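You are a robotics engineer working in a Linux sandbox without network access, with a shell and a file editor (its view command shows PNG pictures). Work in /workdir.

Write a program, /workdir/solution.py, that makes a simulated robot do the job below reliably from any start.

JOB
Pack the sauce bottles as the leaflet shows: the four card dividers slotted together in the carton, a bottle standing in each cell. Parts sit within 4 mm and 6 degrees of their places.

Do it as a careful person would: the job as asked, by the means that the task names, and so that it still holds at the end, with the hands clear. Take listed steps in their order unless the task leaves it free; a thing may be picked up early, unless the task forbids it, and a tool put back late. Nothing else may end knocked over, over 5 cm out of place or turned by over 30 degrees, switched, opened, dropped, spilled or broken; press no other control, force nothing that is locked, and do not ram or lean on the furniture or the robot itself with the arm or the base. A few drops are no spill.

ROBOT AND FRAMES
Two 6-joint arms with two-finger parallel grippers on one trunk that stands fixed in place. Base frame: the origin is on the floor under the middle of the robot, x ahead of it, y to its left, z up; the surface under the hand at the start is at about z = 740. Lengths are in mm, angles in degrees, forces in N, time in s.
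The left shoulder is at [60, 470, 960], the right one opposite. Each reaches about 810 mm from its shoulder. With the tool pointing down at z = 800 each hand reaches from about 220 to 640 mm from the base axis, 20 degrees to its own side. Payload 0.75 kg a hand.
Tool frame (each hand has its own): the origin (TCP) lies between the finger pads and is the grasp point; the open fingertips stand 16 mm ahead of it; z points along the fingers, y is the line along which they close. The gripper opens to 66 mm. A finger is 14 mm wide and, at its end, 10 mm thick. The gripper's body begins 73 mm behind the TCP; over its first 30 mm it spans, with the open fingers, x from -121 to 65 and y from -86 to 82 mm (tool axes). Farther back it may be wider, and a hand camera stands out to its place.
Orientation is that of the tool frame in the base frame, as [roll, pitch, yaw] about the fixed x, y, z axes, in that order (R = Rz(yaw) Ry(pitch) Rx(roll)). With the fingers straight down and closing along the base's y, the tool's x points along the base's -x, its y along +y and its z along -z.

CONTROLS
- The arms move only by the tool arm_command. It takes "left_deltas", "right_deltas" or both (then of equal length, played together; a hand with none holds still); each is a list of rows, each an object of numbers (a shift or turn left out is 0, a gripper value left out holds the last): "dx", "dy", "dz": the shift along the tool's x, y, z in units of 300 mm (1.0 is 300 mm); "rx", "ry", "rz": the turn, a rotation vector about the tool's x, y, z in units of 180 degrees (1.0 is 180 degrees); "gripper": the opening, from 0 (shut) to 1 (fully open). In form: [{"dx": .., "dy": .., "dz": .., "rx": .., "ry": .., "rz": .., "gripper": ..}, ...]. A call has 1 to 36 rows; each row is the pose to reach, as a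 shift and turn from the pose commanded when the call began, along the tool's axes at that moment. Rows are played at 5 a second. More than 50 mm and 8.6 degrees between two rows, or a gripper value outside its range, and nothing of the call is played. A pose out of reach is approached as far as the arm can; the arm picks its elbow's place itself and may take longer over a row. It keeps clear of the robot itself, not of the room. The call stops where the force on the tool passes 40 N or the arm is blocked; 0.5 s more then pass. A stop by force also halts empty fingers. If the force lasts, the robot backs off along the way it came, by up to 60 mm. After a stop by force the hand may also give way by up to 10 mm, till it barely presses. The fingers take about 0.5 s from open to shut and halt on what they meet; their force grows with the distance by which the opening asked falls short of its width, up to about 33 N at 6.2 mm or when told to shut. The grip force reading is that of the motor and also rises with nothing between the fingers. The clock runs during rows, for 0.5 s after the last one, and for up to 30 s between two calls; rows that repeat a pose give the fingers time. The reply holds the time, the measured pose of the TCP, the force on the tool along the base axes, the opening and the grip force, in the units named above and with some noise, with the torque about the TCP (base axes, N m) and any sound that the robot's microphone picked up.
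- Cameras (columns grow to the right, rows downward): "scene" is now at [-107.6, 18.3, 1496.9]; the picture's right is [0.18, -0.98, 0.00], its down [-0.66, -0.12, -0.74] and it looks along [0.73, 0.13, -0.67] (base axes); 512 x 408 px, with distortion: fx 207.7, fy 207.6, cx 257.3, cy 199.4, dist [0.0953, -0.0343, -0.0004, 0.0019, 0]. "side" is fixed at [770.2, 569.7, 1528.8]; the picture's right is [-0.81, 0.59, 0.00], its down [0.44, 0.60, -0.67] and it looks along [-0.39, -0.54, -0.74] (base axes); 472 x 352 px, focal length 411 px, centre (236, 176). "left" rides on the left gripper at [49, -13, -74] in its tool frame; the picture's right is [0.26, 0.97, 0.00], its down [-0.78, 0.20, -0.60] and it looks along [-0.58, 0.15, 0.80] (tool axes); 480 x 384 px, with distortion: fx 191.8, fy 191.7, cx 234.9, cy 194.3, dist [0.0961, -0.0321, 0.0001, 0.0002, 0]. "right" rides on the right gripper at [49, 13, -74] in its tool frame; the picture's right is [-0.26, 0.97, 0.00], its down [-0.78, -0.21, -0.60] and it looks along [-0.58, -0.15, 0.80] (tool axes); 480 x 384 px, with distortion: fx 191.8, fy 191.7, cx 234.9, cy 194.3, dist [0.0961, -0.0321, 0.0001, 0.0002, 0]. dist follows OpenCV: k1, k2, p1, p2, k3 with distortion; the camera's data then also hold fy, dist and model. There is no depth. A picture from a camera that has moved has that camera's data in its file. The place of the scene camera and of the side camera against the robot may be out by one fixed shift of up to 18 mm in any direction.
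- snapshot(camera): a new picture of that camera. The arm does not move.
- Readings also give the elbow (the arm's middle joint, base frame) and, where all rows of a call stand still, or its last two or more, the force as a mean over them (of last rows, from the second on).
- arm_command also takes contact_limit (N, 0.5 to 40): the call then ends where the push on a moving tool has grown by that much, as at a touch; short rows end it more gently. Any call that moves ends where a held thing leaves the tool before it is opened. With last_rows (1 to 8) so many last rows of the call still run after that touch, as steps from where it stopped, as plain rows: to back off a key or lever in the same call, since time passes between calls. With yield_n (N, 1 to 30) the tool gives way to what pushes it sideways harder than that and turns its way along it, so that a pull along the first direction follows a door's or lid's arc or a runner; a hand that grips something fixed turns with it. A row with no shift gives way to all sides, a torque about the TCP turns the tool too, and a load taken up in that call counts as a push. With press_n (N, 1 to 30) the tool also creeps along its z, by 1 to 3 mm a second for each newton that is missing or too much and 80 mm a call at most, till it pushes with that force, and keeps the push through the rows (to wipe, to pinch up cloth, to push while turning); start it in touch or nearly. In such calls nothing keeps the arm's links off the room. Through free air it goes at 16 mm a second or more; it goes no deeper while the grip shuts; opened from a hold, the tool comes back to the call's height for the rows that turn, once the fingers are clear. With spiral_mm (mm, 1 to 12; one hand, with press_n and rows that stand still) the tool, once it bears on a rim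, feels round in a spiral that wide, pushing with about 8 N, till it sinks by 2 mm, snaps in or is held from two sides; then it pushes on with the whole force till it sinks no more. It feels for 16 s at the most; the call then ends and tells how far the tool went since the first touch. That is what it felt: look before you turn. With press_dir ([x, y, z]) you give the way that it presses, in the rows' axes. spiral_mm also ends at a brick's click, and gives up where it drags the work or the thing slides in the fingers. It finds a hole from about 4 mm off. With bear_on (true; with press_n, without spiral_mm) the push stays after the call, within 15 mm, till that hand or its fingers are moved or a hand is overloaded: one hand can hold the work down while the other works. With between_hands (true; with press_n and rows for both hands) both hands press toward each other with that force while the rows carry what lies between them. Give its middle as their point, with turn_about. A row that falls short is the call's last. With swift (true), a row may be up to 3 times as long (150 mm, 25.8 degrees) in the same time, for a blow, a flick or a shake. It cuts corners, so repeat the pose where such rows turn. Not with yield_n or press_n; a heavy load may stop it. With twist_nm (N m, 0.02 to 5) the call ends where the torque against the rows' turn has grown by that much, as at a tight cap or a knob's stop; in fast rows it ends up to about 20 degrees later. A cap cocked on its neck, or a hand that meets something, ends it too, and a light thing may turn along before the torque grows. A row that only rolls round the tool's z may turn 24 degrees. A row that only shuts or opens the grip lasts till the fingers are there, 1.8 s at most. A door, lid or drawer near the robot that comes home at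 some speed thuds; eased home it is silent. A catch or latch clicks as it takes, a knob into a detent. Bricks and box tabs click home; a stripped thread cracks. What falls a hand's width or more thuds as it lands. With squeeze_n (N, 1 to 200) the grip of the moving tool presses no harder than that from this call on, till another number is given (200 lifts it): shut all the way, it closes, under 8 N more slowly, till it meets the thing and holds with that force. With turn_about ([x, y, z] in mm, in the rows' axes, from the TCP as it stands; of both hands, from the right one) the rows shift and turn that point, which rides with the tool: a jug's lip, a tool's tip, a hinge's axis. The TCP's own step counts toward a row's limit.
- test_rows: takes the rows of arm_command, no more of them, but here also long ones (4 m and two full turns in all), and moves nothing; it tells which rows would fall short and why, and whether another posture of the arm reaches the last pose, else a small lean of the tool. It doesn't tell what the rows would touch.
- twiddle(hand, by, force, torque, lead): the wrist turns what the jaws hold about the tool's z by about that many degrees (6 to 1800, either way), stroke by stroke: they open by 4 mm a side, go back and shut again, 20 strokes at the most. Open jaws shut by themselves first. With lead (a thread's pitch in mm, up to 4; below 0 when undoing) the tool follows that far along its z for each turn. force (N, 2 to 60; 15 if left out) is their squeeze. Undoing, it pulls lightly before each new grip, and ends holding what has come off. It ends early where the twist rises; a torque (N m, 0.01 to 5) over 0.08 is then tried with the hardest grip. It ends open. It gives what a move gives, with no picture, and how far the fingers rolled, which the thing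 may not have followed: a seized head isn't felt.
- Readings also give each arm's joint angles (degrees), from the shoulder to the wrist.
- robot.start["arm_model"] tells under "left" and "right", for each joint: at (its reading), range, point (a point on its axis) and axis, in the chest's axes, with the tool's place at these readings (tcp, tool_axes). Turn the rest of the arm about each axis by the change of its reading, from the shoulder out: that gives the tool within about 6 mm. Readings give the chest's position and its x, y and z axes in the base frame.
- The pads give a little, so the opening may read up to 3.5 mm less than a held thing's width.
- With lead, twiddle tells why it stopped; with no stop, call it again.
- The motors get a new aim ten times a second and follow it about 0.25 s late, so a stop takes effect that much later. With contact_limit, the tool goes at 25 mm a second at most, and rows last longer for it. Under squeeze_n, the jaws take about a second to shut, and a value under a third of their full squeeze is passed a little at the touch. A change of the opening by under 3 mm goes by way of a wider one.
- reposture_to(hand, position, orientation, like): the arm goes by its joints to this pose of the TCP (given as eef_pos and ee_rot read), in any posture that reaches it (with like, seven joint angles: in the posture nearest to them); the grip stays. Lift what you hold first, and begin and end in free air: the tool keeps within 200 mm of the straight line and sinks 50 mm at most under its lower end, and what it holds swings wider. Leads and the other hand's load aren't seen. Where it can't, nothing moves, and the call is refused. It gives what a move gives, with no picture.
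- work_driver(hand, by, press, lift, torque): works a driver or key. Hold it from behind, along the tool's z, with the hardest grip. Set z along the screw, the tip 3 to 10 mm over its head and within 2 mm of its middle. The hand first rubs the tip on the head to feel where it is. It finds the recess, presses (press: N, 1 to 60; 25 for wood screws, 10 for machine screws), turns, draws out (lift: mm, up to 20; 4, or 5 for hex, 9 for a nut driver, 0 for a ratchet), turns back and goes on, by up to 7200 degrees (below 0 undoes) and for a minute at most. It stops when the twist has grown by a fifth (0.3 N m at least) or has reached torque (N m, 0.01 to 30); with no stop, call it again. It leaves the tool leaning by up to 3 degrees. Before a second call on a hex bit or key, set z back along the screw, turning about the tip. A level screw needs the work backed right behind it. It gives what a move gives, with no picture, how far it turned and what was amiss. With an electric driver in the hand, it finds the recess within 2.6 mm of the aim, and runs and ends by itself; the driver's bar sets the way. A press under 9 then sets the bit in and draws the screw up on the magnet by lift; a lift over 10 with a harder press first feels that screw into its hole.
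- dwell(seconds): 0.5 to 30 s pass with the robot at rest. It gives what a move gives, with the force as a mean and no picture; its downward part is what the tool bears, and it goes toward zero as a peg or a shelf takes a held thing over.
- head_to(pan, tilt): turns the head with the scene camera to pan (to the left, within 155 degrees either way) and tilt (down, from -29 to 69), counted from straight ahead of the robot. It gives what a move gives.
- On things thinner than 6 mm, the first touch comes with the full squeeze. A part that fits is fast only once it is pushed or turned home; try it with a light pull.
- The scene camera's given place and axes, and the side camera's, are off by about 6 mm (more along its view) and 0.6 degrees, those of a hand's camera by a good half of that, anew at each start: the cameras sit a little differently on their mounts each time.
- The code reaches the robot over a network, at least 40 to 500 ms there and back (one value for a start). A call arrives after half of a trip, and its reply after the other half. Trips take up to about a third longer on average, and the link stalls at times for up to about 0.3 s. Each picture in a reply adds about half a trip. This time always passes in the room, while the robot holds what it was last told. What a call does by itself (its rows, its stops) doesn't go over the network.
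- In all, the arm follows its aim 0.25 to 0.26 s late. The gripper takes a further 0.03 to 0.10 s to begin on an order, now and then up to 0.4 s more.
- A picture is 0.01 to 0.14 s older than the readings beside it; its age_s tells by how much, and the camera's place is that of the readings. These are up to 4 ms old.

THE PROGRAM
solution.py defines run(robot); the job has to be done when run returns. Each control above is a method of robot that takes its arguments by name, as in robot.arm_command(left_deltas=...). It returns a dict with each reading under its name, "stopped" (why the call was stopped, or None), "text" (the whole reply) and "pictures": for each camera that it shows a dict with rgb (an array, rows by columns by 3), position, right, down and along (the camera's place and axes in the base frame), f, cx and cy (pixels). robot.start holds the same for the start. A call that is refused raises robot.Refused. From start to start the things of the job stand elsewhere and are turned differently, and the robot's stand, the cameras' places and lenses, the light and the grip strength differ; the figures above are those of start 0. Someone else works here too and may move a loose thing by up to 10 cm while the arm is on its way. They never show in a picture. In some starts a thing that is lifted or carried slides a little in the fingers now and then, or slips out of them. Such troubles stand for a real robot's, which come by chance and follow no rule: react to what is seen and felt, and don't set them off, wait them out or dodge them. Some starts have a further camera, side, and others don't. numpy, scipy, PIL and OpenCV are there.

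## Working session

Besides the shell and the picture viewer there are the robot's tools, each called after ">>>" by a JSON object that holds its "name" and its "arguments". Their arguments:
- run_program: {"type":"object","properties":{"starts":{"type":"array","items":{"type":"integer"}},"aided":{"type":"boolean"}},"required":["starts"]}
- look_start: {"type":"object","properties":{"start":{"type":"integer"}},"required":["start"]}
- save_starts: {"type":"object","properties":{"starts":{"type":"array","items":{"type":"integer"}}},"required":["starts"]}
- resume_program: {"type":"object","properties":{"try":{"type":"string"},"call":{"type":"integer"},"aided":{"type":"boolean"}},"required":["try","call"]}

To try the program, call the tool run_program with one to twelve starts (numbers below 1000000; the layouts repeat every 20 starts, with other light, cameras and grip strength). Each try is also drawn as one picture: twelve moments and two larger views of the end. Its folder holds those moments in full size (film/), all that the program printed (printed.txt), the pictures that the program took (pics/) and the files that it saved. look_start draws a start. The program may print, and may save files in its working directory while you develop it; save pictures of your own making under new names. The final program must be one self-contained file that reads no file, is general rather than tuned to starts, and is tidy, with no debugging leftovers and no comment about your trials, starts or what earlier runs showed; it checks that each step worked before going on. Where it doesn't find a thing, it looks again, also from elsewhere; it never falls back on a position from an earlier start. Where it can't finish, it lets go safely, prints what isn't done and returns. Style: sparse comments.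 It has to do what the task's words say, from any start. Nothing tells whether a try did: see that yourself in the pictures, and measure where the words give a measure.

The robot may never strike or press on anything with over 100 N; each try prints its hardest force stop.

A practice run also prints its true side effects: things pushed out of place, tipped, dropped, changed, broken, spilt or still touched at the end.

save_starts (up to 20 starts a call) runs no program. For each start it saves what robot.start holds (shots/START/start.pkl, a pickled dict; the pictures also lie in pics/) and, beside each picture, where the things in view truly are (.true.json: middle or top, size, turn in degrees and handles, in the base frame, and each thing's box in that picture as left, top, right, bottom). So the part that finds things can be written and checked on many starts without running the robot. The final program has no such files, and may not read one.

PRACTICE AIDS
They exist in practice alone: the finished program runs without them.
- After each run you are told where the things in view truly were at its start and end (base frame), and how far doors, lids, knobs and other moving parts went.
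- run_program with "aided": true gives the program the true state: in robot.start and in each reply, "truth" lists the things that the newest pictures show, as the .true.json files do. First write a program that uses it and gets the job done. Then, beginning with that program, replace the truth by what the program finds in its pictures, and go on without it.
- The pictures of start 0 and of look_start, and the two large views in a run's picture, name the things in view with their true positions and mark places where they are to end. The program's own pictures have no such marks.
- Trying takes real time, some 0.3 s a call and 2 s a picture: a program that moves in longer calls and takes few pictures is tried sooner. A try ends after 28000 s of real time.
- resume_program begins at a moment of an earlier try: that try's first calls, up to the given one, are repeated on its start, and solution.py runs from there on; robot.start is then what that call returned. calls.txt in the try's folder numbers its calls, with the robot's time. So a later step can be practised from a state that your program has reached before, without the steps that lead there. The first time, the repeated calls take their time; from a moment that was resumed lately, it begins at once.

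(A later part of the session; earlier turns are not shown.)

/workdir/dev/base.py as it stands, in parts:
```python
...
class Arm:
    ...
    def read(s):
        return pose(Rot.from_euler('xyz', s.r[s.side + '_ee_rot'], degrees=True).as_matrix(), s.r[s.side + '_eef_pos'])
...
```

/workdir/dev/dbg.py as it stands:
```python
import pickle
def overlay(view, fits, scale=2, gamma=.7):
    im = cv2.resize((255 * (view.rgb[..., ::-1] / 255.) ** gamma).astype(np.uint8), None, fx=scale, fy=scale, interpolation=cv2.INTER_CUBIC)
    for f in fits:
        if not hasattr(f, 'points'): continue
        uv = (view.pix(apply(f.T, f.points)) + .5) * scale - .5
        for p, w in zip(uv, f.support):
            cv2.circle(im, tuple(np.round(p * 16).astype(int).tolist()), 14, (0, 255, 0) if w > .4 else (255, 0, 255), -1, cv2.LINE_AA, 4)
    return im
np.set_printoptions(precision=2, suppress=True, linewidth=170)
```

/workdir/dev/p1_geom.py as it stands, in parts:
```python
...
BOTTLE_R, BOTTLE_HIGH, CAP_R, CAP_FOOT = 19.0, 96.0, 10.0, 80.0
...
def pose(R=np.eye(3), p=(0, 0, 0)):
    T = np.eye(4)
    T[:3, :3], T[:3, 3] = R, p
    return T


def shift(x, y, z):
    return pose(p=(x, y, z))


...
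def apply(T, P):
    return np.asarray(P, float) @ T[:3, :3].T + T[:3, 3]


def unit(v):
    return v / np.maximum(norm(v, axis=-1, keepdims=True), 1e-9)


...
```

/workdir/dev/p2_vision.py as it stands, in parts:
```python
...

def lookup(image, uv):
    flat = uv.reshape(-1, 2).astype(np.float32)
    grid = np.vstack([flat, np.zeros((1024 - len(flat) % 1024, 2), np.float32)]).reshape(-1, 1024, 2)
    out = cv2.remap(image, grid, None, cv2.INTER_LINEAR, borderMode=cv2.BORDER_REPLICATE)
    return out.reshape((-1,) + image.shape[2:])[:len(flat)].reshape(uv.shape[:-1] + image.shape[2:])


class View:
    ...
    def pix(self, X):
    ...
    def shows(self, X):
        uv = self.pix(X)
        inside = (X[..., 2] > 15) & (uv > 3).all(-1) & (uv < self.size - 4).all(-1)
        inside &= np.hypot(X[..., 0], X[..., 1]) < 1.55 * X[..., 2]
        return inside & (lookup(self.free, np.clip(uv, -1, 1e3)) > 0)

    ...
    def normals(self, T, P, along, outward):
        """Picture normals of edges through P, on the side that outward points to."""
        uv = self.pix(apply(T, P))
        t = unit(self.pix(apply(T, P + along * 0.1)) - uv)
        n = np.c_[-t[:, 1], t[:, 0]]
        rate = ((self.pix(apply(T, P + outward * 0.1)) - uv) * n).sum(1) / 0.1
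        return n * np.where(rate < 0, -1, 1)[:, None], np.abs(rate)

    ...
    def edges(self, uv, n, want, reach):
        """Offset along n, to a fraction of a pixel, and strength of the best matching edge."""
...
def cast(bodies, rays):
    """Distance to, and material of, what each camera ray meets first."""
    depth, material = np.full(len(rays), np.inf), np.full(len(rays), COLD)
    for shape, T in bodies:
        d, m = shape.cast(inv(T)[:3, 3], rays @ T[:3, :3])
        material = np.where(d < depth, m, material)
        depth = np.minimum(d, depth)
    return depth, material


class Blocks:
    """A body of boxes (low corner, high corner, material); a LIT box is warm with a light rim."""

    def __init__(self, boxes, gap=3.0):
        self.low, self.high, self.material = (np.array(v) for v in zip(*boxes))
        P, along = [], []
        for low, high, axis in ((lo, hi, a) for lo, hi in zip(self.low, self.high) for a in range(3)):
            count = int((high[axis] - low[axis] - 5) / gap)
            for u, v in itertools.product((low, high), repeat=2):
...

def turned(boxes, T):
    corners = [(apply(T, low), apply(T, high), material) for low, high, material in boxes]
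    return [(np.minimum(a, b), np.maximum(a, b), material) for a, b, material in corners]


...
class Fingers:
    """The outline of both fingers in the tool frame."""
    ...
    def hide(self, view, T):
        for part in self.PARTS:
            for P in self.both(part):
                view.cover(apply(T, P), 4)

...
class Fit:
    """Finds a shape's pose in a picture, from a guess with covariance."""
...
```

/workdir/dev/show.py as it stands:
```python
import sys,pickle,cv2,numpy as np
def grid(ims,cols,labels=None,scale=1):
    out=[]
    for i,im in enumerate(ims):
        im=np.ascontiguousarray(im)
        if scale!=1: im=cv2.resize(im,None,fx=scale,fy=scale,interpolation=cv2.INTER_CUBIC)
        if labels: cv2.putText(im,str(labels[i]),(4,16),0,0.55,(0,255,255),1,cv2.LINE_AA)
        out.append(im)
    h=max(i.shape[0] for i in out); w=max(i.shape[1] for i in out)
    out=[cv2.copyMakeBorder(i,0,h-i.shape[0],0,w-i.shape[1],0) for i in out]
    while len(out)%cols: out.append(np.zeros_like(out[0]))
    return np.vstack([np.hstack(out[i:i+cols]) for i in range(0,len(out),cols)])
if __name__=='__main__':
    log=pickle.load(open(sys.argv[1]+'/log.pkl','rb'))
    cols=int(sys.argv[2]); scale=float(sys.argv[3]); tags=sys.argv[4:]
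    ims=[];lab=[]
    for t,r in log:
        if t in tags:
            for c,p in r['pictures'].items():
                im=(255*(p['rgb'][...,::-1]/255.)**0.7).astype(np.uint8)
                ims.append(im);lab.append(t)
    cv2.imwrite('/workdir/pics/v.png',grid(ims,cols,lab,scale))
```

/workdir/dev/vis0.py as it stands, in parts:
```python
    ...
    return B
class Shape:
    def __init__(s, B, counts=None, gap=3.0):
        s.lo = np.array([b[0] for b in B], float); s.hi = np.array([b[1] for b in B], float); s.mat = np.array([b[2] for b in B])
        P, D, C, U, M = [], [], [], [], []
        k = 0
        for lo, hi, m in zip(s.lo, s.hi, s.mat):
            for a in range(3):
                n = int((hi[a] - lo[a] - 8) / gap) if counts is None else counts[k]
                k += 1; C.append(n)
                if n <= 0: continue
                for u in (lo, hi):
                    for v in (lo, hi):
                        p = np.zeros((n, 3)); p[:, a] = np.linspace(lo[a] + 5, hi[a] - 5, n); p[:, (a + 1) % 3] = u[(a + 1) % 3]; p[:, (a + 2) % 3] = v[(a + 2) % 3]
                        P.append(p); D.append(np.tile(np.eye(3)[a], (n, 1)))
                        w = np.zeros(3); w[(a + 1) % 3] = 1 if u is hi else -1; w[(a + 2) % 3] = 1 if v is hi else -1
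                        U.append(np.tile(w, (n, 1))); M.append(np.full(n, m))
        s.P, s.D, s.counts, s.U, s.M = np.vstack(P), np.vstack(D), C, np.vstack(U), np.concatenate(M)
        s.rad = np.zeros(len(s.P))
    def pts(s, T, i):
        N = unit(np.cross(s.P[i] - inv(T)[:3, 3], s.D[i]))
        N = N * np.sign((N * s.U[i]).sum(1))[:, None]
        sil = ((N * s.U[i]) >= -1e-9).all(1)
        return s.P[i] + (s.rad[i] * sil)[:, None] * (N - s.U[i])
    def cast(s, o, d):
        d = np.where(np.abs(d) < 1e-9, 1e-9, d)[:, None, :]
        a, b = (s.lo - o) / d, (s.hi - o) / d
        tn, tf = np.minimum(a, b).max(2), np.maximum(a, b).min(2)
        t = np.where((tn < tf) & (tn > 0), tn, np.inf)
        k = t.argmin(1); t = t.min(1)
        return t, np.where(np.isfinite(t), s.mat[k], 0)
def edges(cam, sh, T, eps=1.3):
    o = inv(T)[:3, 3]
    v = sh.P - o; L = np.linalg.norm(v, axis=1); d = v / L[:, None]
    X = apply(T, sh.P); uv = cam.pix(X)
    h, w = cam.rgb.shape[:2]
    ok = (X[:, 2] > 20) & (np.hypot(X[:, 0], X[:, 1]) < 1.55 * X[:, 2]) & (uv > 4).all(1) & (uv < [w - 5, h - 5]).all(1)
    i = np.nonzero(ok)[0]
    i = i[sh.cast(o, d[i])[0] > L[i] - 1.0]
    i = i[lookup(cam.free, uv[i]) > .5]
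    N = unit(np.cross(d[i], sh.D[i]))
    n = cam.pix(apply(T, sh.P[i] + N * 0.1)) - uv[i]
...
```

View /workdir/pics/v.png

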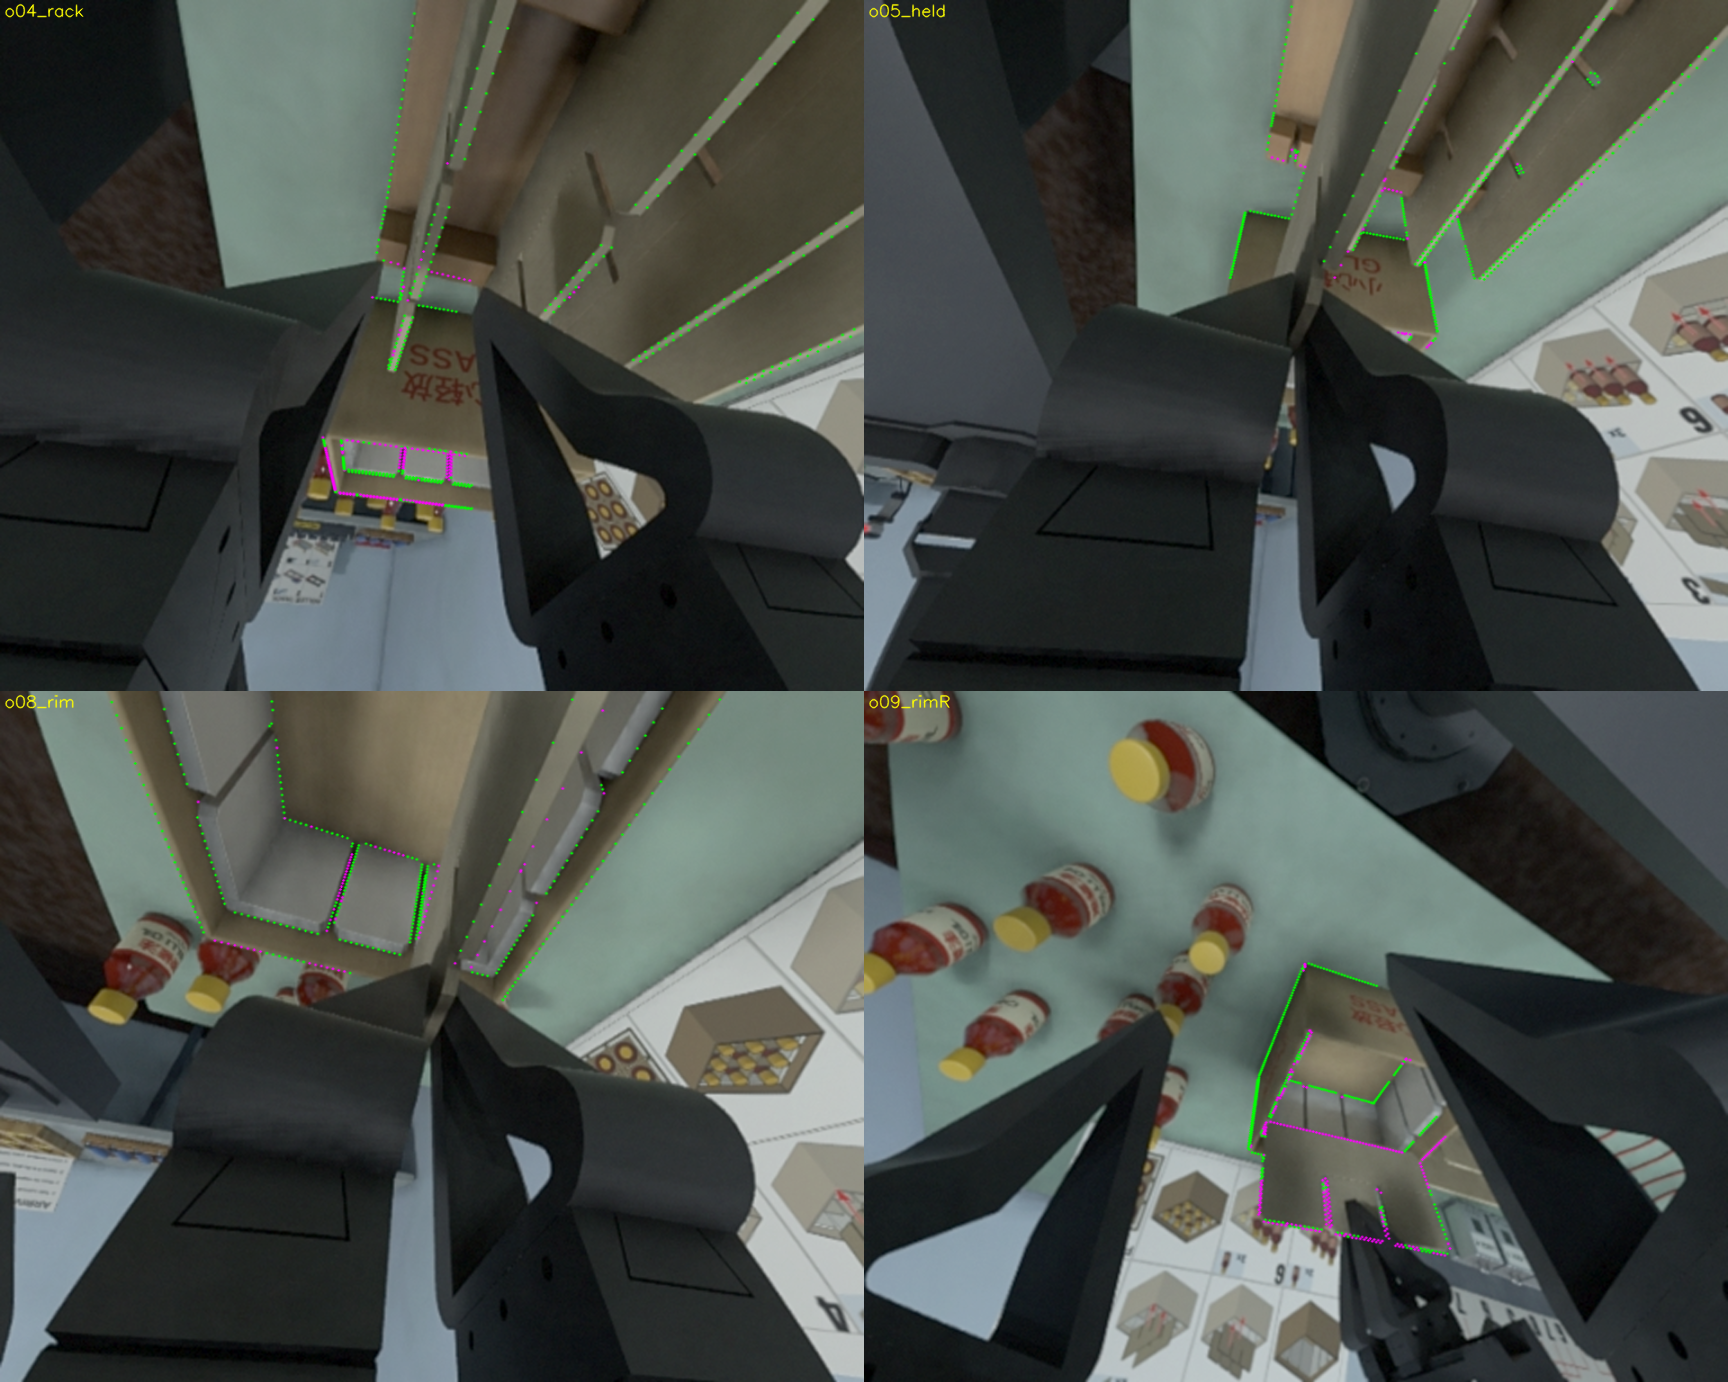

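```bash
cd /workdir; python - <<'E'
import cv2,numpy as np,sys
sys.path.insert(0,'dev')
from show import grid
ims=[]
for f in ('o15_inR','o29_inR','o43_inR','o37_rimR'):
    im=cv2.imread('runs/005_start6/%s.png'%f)[330:768,330:800]
    im=(255*(im/255.)**0.6).astype(np.uint8)
    ims.append(cv2.resize(im,None,fx=1.6,fy=1.6,interpolation=cv2.INTER_CUBIC))
cv2.imwrite('pics/v.png',grid(ims,2))
E
ls shots/6 shots/6/pics; cat shots/6/pics/*scene.true.json | head -50
```

```text
shots/6:
pics
start.pkl

shots/6/pics:
000_left.json
000_left.png
000_left.true.json
000_right.json
000_right.png
000_right.true.json
000_scene.json
000_scene.png
000_scene.true.json
000_side.json
000_side.png
000_side.true.json
{"time_s": 0.0, "things": [{"name": "bottle carton", "centre": [417.0, 15.0, 792.0], "size": [157.0, 157.0, 104.0], "yaw": -79.0, "tilt": 0, "foot_top_z": [740.0, 844.0], "box": [210, 146, 258, 198]}, {"name": "card divider", "centre": [336.0, 201.0, 786.0], "size": [146.0, 3.0, 80.0], "yaw": -82.0, "tilt": 0, "foot_top_z": [746.0, 826.0], "box": [167, 183, 210, 202]}, {"name": "card divider", "centre": [380.0, 206.0, 786.0], "size": [146.0, 3.0, 80.0], "yaw": -82.0, "tilt": 0, "foot_top_z": [746.0, 826.0], "box": [166, 174, 209, 191]}, {"name": "card divider", "centre": [425.0, 212.0, 786.0], "size": [146.0, 3.0, 80.0], "yaw": -82.0, "tilt": 180, "foot_top_z": [746.0, 826.0], "box": [166, 165, 207, 183]}, {"name": "card divider", "centre": [469.0, 218.0, 786.0], "size": [146.0, 3.0, 80.0], "yaw": -82.0, "tilt": 180, "foot_top_z": [746.0, 826.0], "box": [166, 157, 206, 171]}, {"name": "sauce bottle", "centre": [414.0, -162.0, 788.0], "size": [38.0, 38.0, 96.0], "yaw": 97.0, "tilt": 0, "foot_top_z": [740.0, 836.0], "box": [271, 160, 281, 179]}, {"name": "sauce bottle", "centre":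 [391.0, -256.0, 788.0], "size": [38.0, 38.0, 96.0], "yaw": 144.0, "tilt": 0, "foot_top_z": [740.0, 836.0], "box": [293, 162, 304, 181]}, {"name": "sauce bottle", "centre": [477.0, -340.0, 788.0], "size": [38.0, 38.0, 96.0], "yaw": -92.0, "tilt": 0, "foot_top_z": [740.0, 836.0], "box": [308, 145, 320, 165]}, {"name": "sauce bottle", "centre": [538.0, -286.0, 788.0], "size": [38.0, 38.0, 96.0], "yaw": -111.0, "tilt": 0, "foot_top_z": [740.0, 836.0], "box": [294, 136, 304, 156]}, {"name": "sauce bottle", "centre": [330.0, -359.0, 788.0], "size": [38.0, 38.0, 96.0], "yaw": -174.0, "tilt": 0, "foot_top_z": [740.0, 836.0], "box": [320, 171, 335, 191]}, {"name": "sauce bottle", "centre": [561.0, -134.0, 788.0], "size": [38.0, 38.0, 96.0], "yaw": -96.0, "tilt": 0, "foot_top_z": [740.0, 836.0], "box": [261, 135, 270, 155]}, {"name": "sauce bottle", "centre": [346.0, -155.0, 788.0], "size": [38.0, 38.0, 96.0], "yaw": -180.0, "tilt": 0, "foot_top_z": [740.0, 836.0], "box": [272, 173, 283, 192]}, {"name": "sauce bottle", "centre": [280.0, -215.0, 788.0], "size": [38.0, 38.0, 96.0], "yaw": 40.0, "tilt": 0, "foot_top_z": [740.0, 836.0], "box": [289, 185, 301, 204]}, {"name": "sauce bottle", "centre": [484.0, -191.0, 788.0], "size": [38.0, 38.0, 96.0], "yaw": 40.0, "tilt": 0, "foot_top_z": [740.0, 836.0], "box": [276, 147, 285, 166]}, {"name": "divider holder", "centre": [402.0, 209.0, 755.0], "size": [124.0, 170.0, 30.0], "yaw": -82.0, "tilt": 0, "foot_top_z": [740.0, 770.0], "box": [175, 174, 208, 205]}, {"name": "lock lead", "centre": [368.0, 394.0, 743.0], "corners": [[290.0, 407.0, 742.0], [290.0, 376.0, 742.0], [463.0, 371.0, 746.0], [463.0, 418.0, 746.0]], "top_z": 747.0, "box": [135, 177, 154, 215]}]}
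```

View /workdir/pics/v.png

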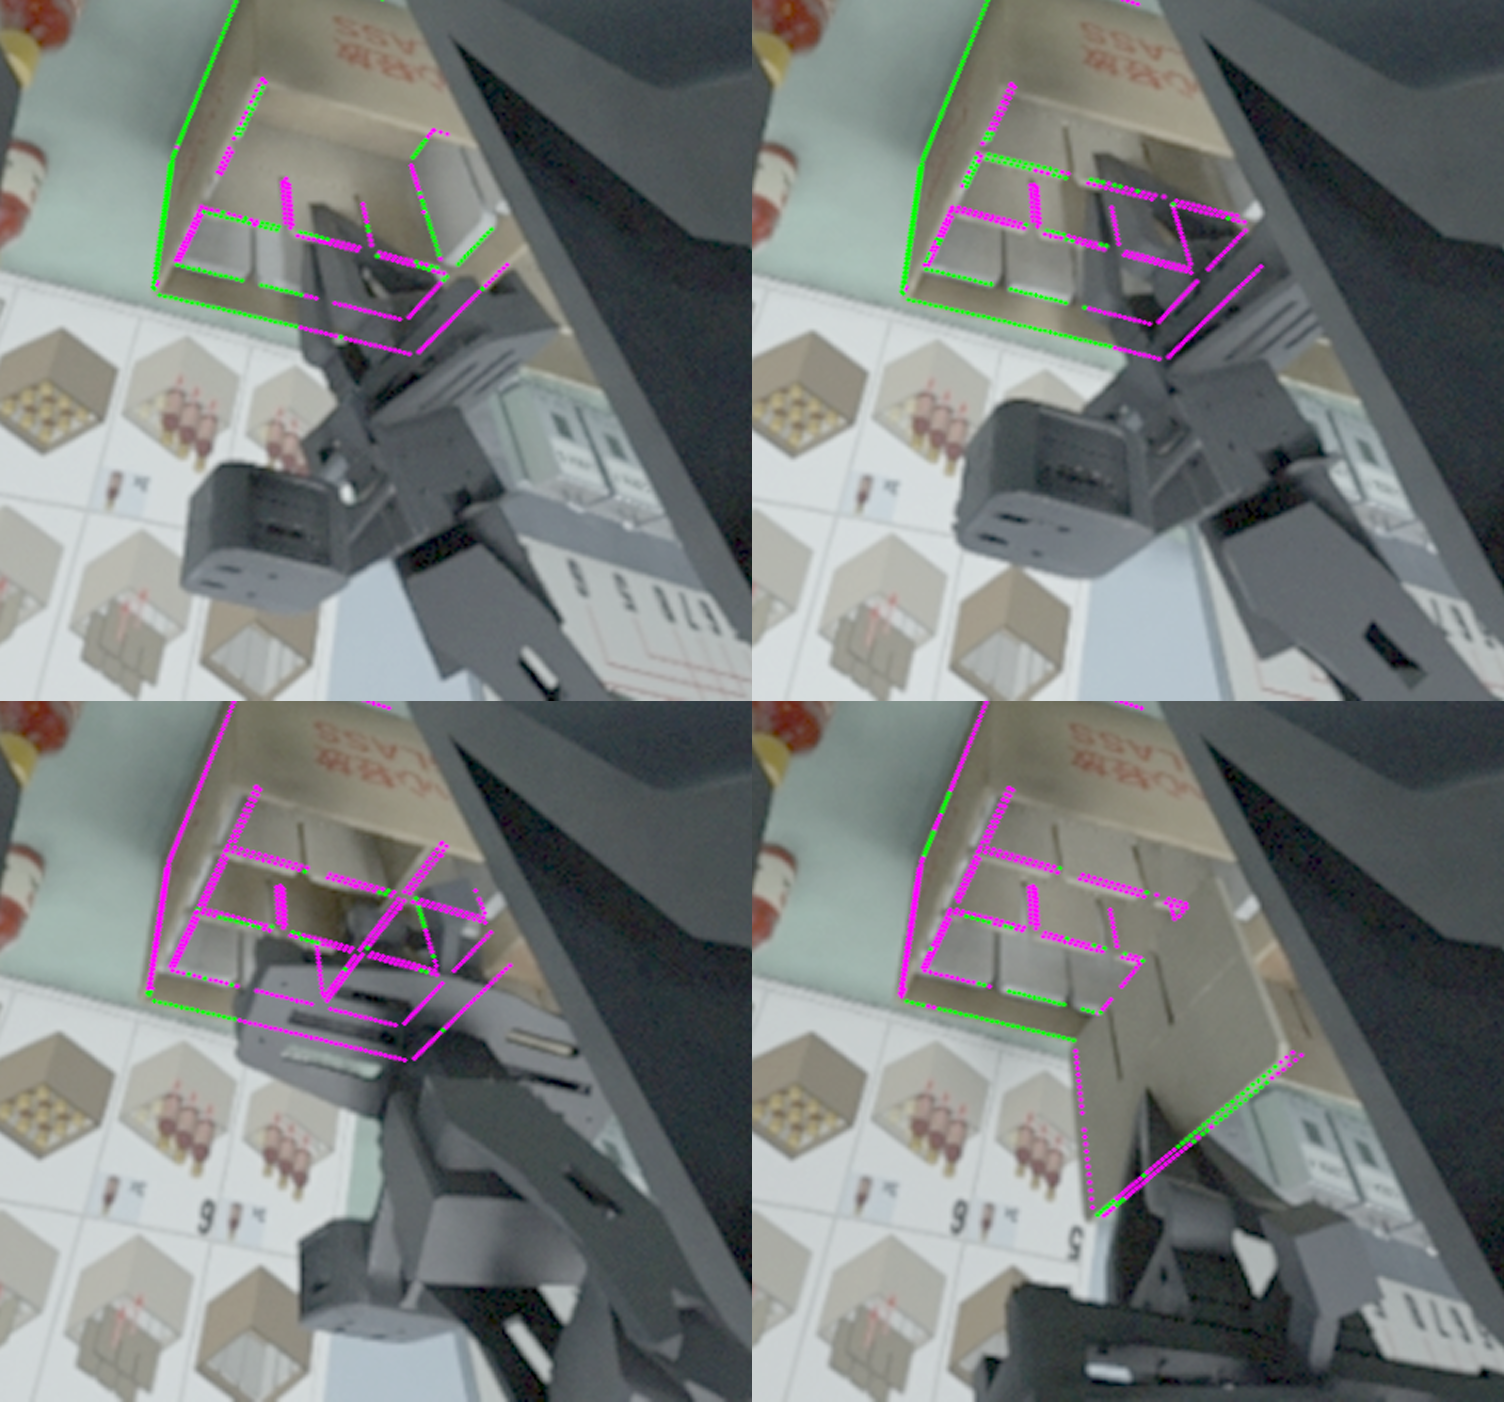

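```bash
cd /workdir; python dev/show.py runs/004_start6 2 1.7 bot1 bot2 bot3; python - <<'E'
import pickle
log=pickle.load(open('/workdir/runs/004_start6/log.pkl','rb'))
print([t for t,r in log])
E
```

```text
['start', 'go', 'leaf1', 'go', 'leaf2', 'leaf3', 'go', 'leaf4', 'go', 'leaf5', 'go', 'go', 'go', 'leaf6', 'leaf7', 'go', 'leaf8', 'go', 'go', 'go', 'grip1', 'go', 'grip2', 'go', 'grip3', 'go', 'go', 'bot1', 'go', 'bot2', 'go', 'bot3', 'go', 'go', 'rfin1', 'go', 'rfin0.75', 'go', 'rfin0.5', 'go', 'rfin0.25', 'go', 'rfin0', 'go', 'lfin1', 'go', 'lfin0.75', 'go', 'lfin0.5', 'go', 'lfin0.25', 'go', 'lfin0', 'go', 'box0', 'go', 'box1', 'go', 'box2', 'go', 'box3', 'go', 'box4', 'go', 'box5', 'go', 'box6', 'go', 'box7', 'go', 'go', 'go', 'go', 'go', 'go', 'go', 'go', 'go', 'go', 'go', 'go', 'go', 'go', 'go', 'go', 'go', 'go', 'go', 'go', 'go', 'go', 'go', 'go', 'go', 'go', 'go', 'go', 'go', 'go', 'go', 'go', 'go', 'go', 'go', 'go', 'go', 'go', 'go', 'go', 'go', 'go', 'go', 'go', 'go', 'go', 'go', 'go', 'go', 'go', 'jit0', 'go', 'jit1', 'go', 'jit2', 'go', 'jit3', 'go', 'jit4', 'go', 'jit5', 'go', 'jit6', 'go', 'jit7', 'go', 'jit8', 'go', 'jit9', 'go', 'jit10', 'go', 'jit11', 'go', 'jit12', 'go', 'jit13', 'go', 'jit14', 'go', 'jit15', 'go', 'jit16', 'go', 'jit17', 'go', 'jit18', 'go', 'jit19', 'go', 'jit20', 'go', 'jit21', 'go', 'jit22', 'go', 'jit23', 'go']
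```

View /workdir/pics/v.png

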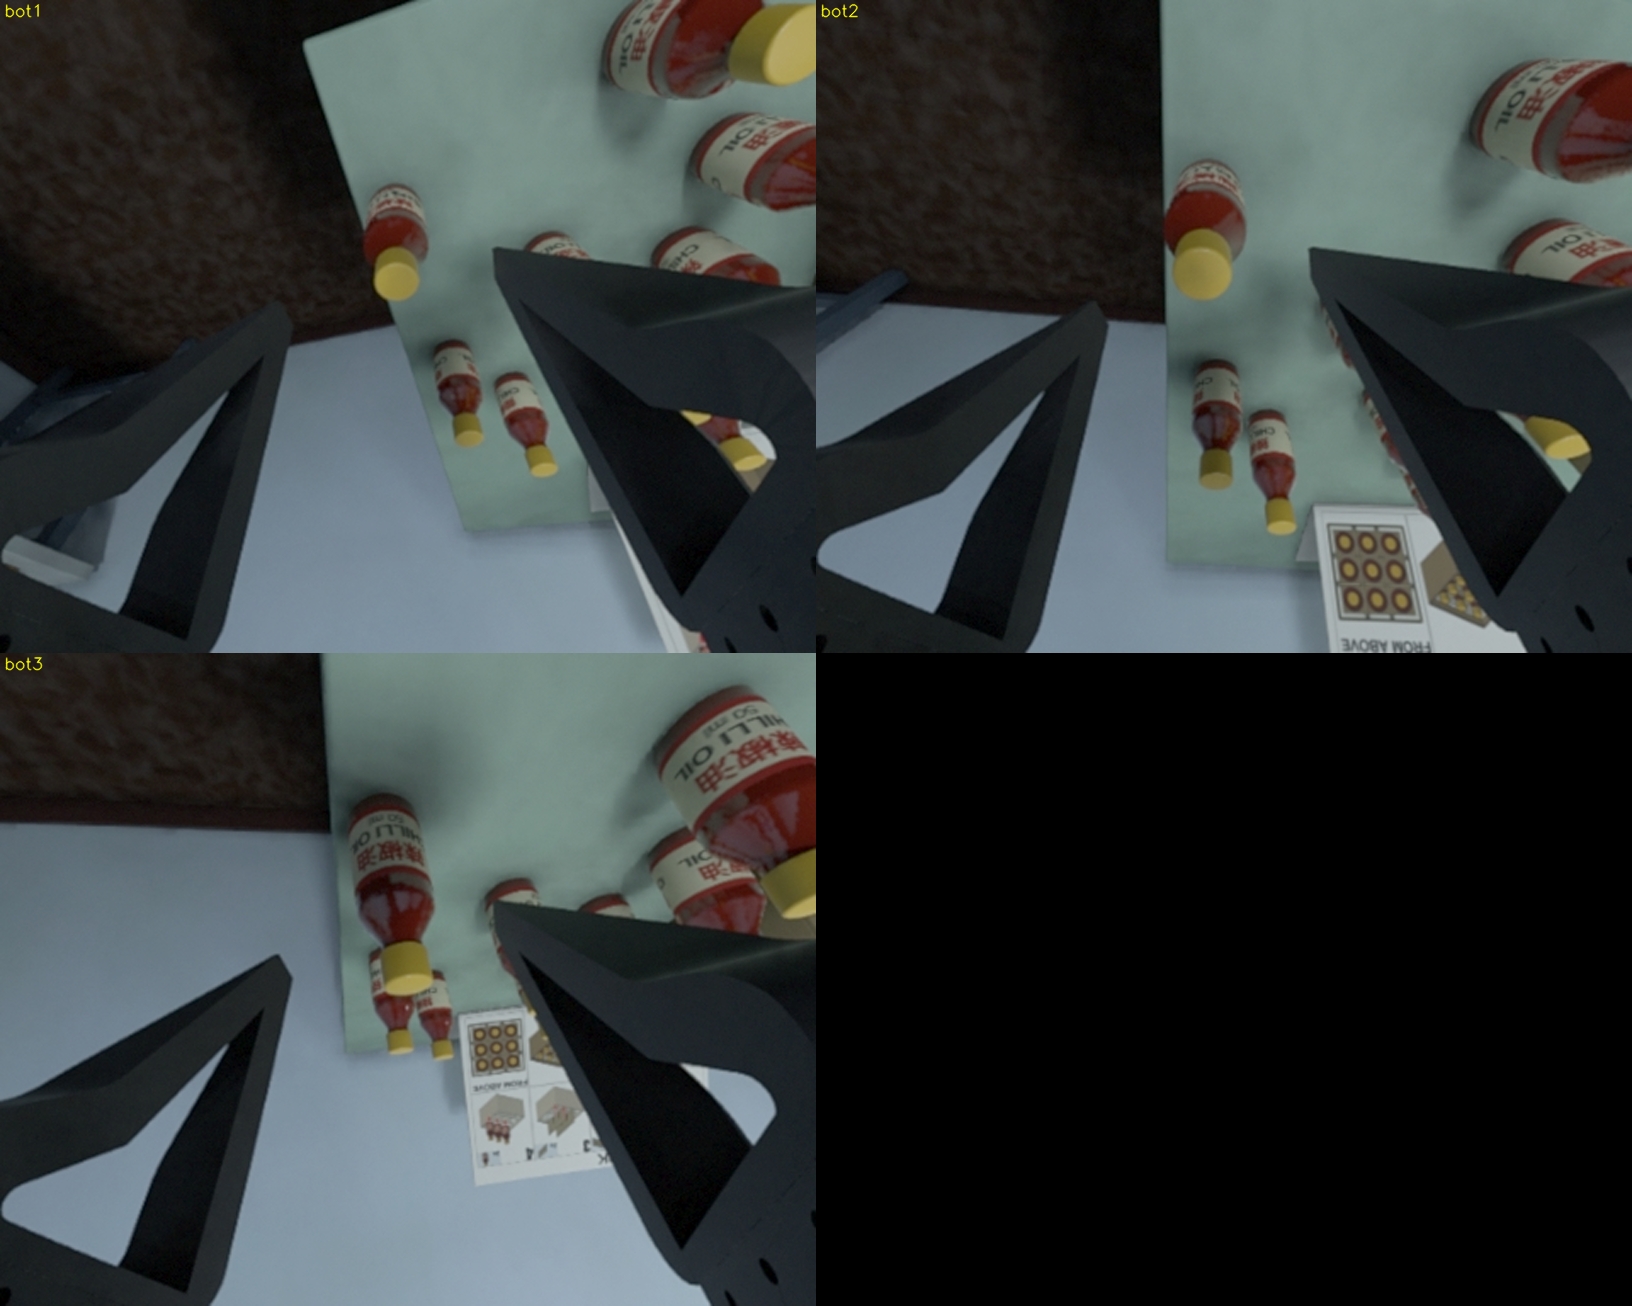

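```bash
cd /workdir; cat > dev/t1.py <<'E'
exec(open('/workdir/dev/p1_geom.py').read()); exec(open('/workdir/dev/p2_vision.py').read()); exec(open('/workdir/dev/dbg.py').read())
import sys; sys.path.insert(0,'/workdir/dev')
from show import grid
log=dict(pickle.load(open('runs/004_start6/log.pkl','rb')))
ims=[]
for tag,box in (('bot3',(190,70,280,215)),('bot2',(185,80,275,190)),('bot3',(375,10,480,165)),('bot2',(215,225,305,325))):
    im=log[tag]['pictures']['right']['rgb'][box[1]:box[3],box[0]:box[2],::-1]
    im=(255*(im/255.)**0.7).astype(np.uint8)
    ims.append(cv2.resize(im,None,fx=5,fy=5,interpolation=cv2.INTER_CUBIC)[::-1,::-1])
cv2.imwrite('pics/v.png',grid(ims,4))
E
python dev/t1.py
```

```text
(no output)
```

View /workdir/pics/v.png

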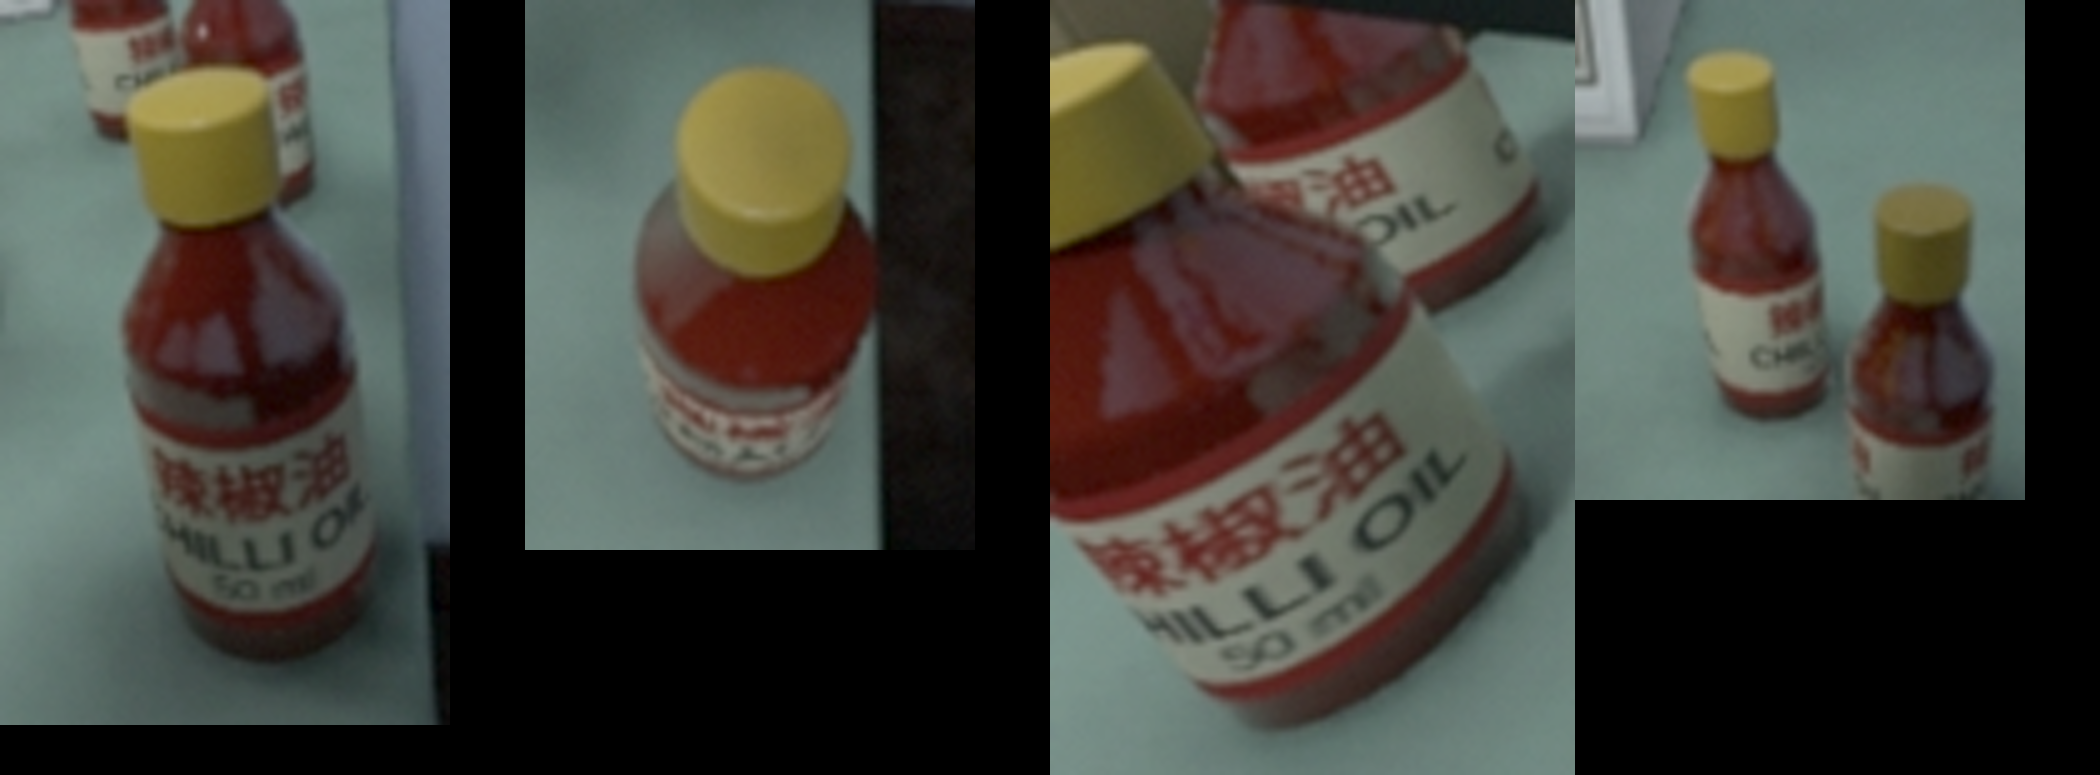

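```bash
cd /workdir; python - <<'E'
import re
s=open('dev/p2_vision.py').read()
head_old=s[:s.index('def lookup')]
head='''# Colour steps across an edge, as weights on log RGB, and which of them parts two materials.
WARMER = np.array([1.0, 0.0, -1.0]) / 0.25
BRIGHTER = np.ones(3) / 3 / 0.22
REDDER = np.array([1.0, -1.0, 0.0]) / 0.3
YELLOWER = np.array([0.0, 1.0, -1.0]) / 0.35
COLD, WARM, LIT, RED, LABEL, CAP, OTHER = range(7)
STEPS = np.zeros((7, 7, 3))
for inner, outers, change in ((WARM, [COLD], WARMER), (LIT, [COLD], WARMER), (LIT, [WARM], BRIGHTER),
                              (RED, [COLD, WARM, LIT, LABEL], REDDER), (LABEL, [COLD], 2 * REDDER),
                              (CAP, [COLD, WARM, LIT, RED, LABEL], YELLOWER)):
    STEPS[inner, outers], STEPS[outers, inner] = change, -change


'''
s=s.replace(head_old,head)
a=s.index('class Blocks:'); b=s.index('def turned(')
new='''class Shape:
    def outline(self, view, T, others, side=1.2):
        """Points on the edges that show, their normals in the picture and the colour steps due there."""
        bodies, eye = [(self, T)] + list(others), inv(T)[:3, 3]
        P, along = self.lines(eye)
        X = apply(T, P)
        i = np.nonzero(view.shows(X))[0]
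        i = i[cast(bodies, unit(X[i]))[0] > norm(X[i], axis=1) - self.DEEP]
        outward = unit(np.cross(P[i] - eye, along[i]))
        n, rate = view.normals(T, P[i], along[i], outward)
        step = outward @ T[:3, :3].T * (side / np.maximum(rate, 1e-3))[:, None]
        want = STEPS[cast(bodies, unit(X[i] + step))[1], cast(bodies, unit(X[i] - step))[1]]
        good = want.any(1)
        return P[i][good], n[good], want[good]


class Blocks(Shape):
    """A body of boxes (low corner, high corner, material); a LIT box is warm with a light top edge."""
    DEEP = 1.0

    def __init__(self, boxes, gap=3.0):
        self.low, self.high, self.material = (np.array(v) for v in zip(*boxes))
        self.middle, self.radius = (self.low.min(0) + self.high.max(0)) / 2, norm(self.high.max(0) - self.low.min(0)) / 2
        P, along = [], []
        for low, high, axis in ((lo, hi, a) for lo, hi in zip(self.low, self.high) for a in range(3)):
            count = int((high[axis] - low[axis] - 5) / gap)
            for u, v in itertools.product((low, high), repeat=2):
                p = np.zeros((max(count, 0), 3))
                p[:, axis] = np.linspace(low[axis] + 4, high[axis] - 4, len(p))
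                p[:, (axis + 1) % 3], p[:, (axis + 2) % 3] = u[(axis + 1) % 3], v[(axis + 2) % 3]
                P.append(p)
                along.append(np.tile(np.eye(3)[axis], (len(p), 1)))
        self.P, self.along = np.vstack(P), np.vstack(along)

    def lines(self, eye):
        return self.P, self.along

    def cast(self, origin, rays):
        rays = np.where(np.abs(rays) < 1e-9, 1e-9, rays)[:, None]
        a, b = (self.low - origin) / rays, (self.high - origin) / rays
        enter, leave = np.minimum(a, b), np.maximum(a, b).min(2)
        depth = enter.max(2)
        depth = np.where((depth < leave) & (depth > 0), depth, np.inf)
        k, row = depth.argmin(1), np.arange(len(rays))
        material = self.material[k]
        top = (enter[row, k].argmax(1) == 2) & (self.high[k, 2] > self.high[self.material == LIT, 2].max(initial=0) - 1)
        return depth[row, k], np.where((material == LIT) & ~top, WARM, material)


class Bottle(Shape):
    """Cones stacked along z: height, radius and the material from there up."""
    PROFILE = [(0.0, 0.0, RED), (0.1, 18.0, RED), (10.0, 19.0, LABEL), (41.0, 19.0, RED), (55.0, 19.0, RED),
               (76.0, 8.5, RED), (80.0, 8.5, CAP), (80.1, 10.5, CAP), (95.9, 10.5, CAP), (96.0, 0.0, CAP)]
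    RINGS, SIDES = (2, 3, 4, 7, 8), (2, 3, 4, 7)
    DEEP, middle, radius = 3.0, np.array([0, 0, BOTTLE_HIGH / 2]), 53.0

    def __init__(self):
        self.z, self.r, self.material = (np.array(v) for v in zip(*self.PROFILE))
        self.slope = np.diff(self.r) / np.diff(self.z)

    def lines(self, eye):
        P, along = [], []
        for k in self.RINGS:
            a = np.linspace(0, 2 * np.pi, int(24 + 1.5 * self.r[k]), endpoint=False)
            P.append(np.c_[self.r[k] * np.cos(a), self.r[k] * np.sin(a), 0 * a + self.z[k]])
            along.append(np.c_[-np.sin(a), np.cos(a), 0 * a])
        for k in self.SIDES:
            graze = (self.r[k] + self.slope[k] * (eye[2] - self.z[k])) / max(norm(eye[:2]), 1e-6)
            for way in (-1, 1) if abs(graze) < 0.95 else ():
                a = np.arctan2(eye[1], eye[0]) + way * np.arccos(graze)
                line = np.array([self.slope[k] * np.cos(a), self.slope[k] * np.sin(a), 1])
                rise = np.arange(2.0, self.z[k + 1] - self.z[k] - 1, 2.5)
                P.append([self.r[k] * np.cos(a), self.r[k] * np.sin(a), self.z[k]] + rise[:, None] * line)
                along.append(np.tile(unit(line), (len(rise), 1)))
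        return np.vstack(P), np.vstack(along)

    def cast(self, origin, rays):
        r, grow = self.r[:-1] + self.slope * (origin[2] - self.z[:-1]), self.slope * rays[:, 2:]
        a = (rays[:, :2] ** 2).sum(1)[:, None] - grow ** 2
        b = (rays[:, :2] @ origin[:2])[:, None] - r * grow
        square = b * b - a * (origin[:2] @ origin[:2] - r * r)
        depth = (-b - np.sqrt(np.maximum(square, 0))) / np.where(np.abs(a) < 1e-9, 1e-9, a)
        z = origin[2] + depth * rays[:, 2:]
        depth = np.where((square > 0) & (depth > 0) & (z >= self.z[:-1]) & (z <= self.z[1:]), depth, np.inf)
        return depth.min(1), self.material[depth.argmin(1)]


'''
s=s[:a]+new+s[b:]
s=s.replace('''        d, m = shape.cast(inv(T)[:3, 3], rays @ T[:3, :3])
        material = np.where(d < depth, m, material)
        depth = np.minimum(d, depth)
''','''        i = np.nonzero(norm(np.cross(rays, apply(T, shape.middle)), axis=1) < shape.radius)[0]
        if len(i):
            d, m = shape.cast(inv(T)[:3, 3], rays[i] @ T[:3, :3])
            material[i] = np.where(d < depth[i], m, material[i])
            depth[i] = np.minimum(d, depth[i])
''')
open('dev/p2_vision.py','w').write(s)
E
cat > dev/t2.py <<'E'
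exec(open('/workdir/dev/p1_geom.py').read()); exec(open('/workdir/dev/p2_vision.py').read()); exec(open('/workdir/dev/dbg.py').read())
import sys; sys.path.insert(0,'/workdir/dev')
from show import grid
log=dict(pickle.load(open('runs/004_start6/log.pkl','rb')))
bots=[t['centre'] for t in log['start']['truth'] if 'sauce' in t['name']]
mount=pose(Rotation.from_euler("xyz", [-36.67, 0, 90 + 14.85], degrees=True).as_matrix(),[48.6, 12.9, -73.9])
views=[]
for tag in ('bot1','bot2','bot3'):
    v=View(log[tag]['pictures']['right'])
    f=Fit(v,Fingers(66),inv(mount),np.diag([3,3,3,.35,.35,.35])**2); Fingers(66).hide(v,f.T)
    views.append(v)
prof=np.array(Bottle.PROFILE)
state={}
for it in range(8):
    Bottle.PROFILE=[(z,r,int(m)) for z,r,m in prof]; sh=Bottle()
    rows=[];ims=[]
    for vi,v in enumerate(views):
        fits=[]
        Ts=[inv(v.given)@shift(b[0],b[1],740) for b in bots]
        for k,T in enumerate(Ts):
            if norm(T[:3,3])>330: continue
            g=state.get((vi,k))
            oth=[(sh,state.get((vi,j),U)) for j,U in enumerate(Ts) if j!=k]
            f=Fit(v,sh,T if g is None else g,np.diag([8,8,8,2,2,.01] if g is None else [2,2,3,1,1,.01])**2,lambda T:oth)
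            if f.count>50 and f.score>.4:
                state[vi,k]=f.T; fits.append(f)
                P,n,want,uv,J=f.outline(); off,st=v.edges(uv,n,want,2)
                rows.append((v,f,P,n,off,st,J))
        ims.append(overlay(v,fits,3))
    # joint least squares: profile parameters, poses eliminated
    par=[(2,0),(3,0),(4,0),(4,1),(5,1),(7,0),(7,1)]
    A=np.zeros((len(par),)*2); bb=np.zeros(len(par))
    for v,f,P,n,off,st,J in rows:
        G=[]
        for k,c in par:
            w=np.zeros(len(prof)); w[k]=1
            if (k,c)==(7,1): w[8]=1
            t=np.interp(P[:,2],prof[:,0],w)
            d=np.c_[unit(P[:,:2]),0*t]*t[:,None] if c else np.c_[0*t,0*t,t]
            G.append(((v.pix(apply(f.T,P+.01*d))-v.pix(apply(f.T,P)))*n).sum(1)/.01)
        G=np.array(G).T; w=st/(1+(off/.8)**2)**2
        K=np.linalg.solve(J.T@(J*w[:,None])+np.diag([.01,.01,.01,.1,.1,1e3]),J.T*w)
        Gr=G-J@K@G; orr=off-J@K@off
        A+=Gr.T@(Gr*w[:,None]); bb+=Gr.T@(w*orr)
    d=np.linalg.solve(A+.3*np.eye(len(par)),bb)
    for (k,c),x in zip(par,d): prof[k,c]+=x
    prof[8,1]=prof[7,1]; prof[6,0]=prof[7,0]-.1; prof[6,1]=prof[5,1]
    print(len(rows),np.mean([r[1].score for r in rows]).round(2),[round(prof[k,c],2) for k,c in par], np.sqrt(np.diag(inv(A))*.3))
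for r in rows: print(r[1].count, round(r[1].score,2), (r[0].given@r[1].T)[:3,3], (r[0].given@r[1].T)[:3,2])
cv2.imwrite('pics/v.png',grid([ims[0][:900,500:],ims[1][:1000,500:],ims[2][:800,500:]],2))
E
python dev/t2.py
```

```text
11 0.66 [np.float64(10.23), np.float64(42.04), np.float64(55.27), np.float64(18.74), np.float64(8.43), np.float64(80.05), np.float64(10.65)] [0.5  0.49 0.34 0.1  0.24 0.21 0.07]
11 0.7 [np.float64(10.84), np.float64(43.25), np.float64(55.56), np.float64(18.6), np.float64(8.47), np.float64(79.96), np.float64(10.78)] [0.46 0.42 0.33 0.08 0.23 0.2  0.07]
11 0.74 [np.float64(11.51), np.float64(44.33), np.float64(55.86), np.float64(18.55), np.float64(8.47), np.float64(79.84), np.float64(10.88)] [0.42 0.34 0.33 0.09 0.25 0.2  0.06]
11 0.77 [np.float64(12.07), np.float64(44.93), np.float64(56.02), np.float64(18.52), np.float64(8.43), np.float64(79.78), np.float64(10.89)] [0.38 0.27 0.29 0.08 0.25 0.2  0.06]
11 0.77 [np.float64(12.45), np.float64(45.26), np.float64(56.06), np.float64(18.51), np.float64(8.41), np.float64(79.82), np.float64(10.88)] [0.37 0.26 0.28 0.08 0.24 0.2  0.06]
11 0.77 [np.float64(12.63), np.float64(45.42), np.float64(55.94), np.float64(18.48), np.float64(8.42), np.float64(79.84), np.float64(10.85)] [0.36 0.25 0.28 0.08 0.24 0.2  0.06]
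11 0.78 [np.float64(12.75), np.float64(45.49), np.float64(55.84), np.float64(18.45), np.float64(8.43), np.float64(79.84), np.float64(10.84)] [0.36 0.25 0.28 0.08 0.24 0.2  0.06]
11 0.78 [np.float64(12.89), np.float64(45.57), np.float64(55.77), np.float64(18.44), np.float64(8.42), np.float64(79.83), np.float64(10.83)] [0.36 0.25 0.28 0.08 0.24 0.2  0.06]
170 0.92 [ 477.35 -344.89  730.15] [ 0.05 -0.    1.  ]
156 0.71 [ 332.3  -365.42  743.66] [-0.07  0.02  1.  ]
85 0.78 [ 342.6  -157.29  739.28] [ 0.04 -0.    1.  ]
94 0.76 [ 275.26 -218.92  744.01] [ 0.03 -0.01  1.  ]
166 0.86 [ 479.41 -344.77  733.04] [ 0.05 -0.    1.  ]
151 0.72 [ 332.97 -363.65  741.24] [-0.02  0.01  1.  ]
87 0.7 [ 278.46 -218.67  745.38] [ 0.04 -0.02  1.  ]
119 0.8 [ 491.11 -354.05  728.15] [0.07 0.04 1.  ]
162 0.75 [ 332.66 -369.52  737.7 ] [0.02 0.01 1.  ]
66 0.78 [ 356.38 -161.78  731.41] [0.02 0.04 1.  ]
98 0.75 [ 284.32 -224.31  738.11] [ 0.02 -0.01  1.  ]
```

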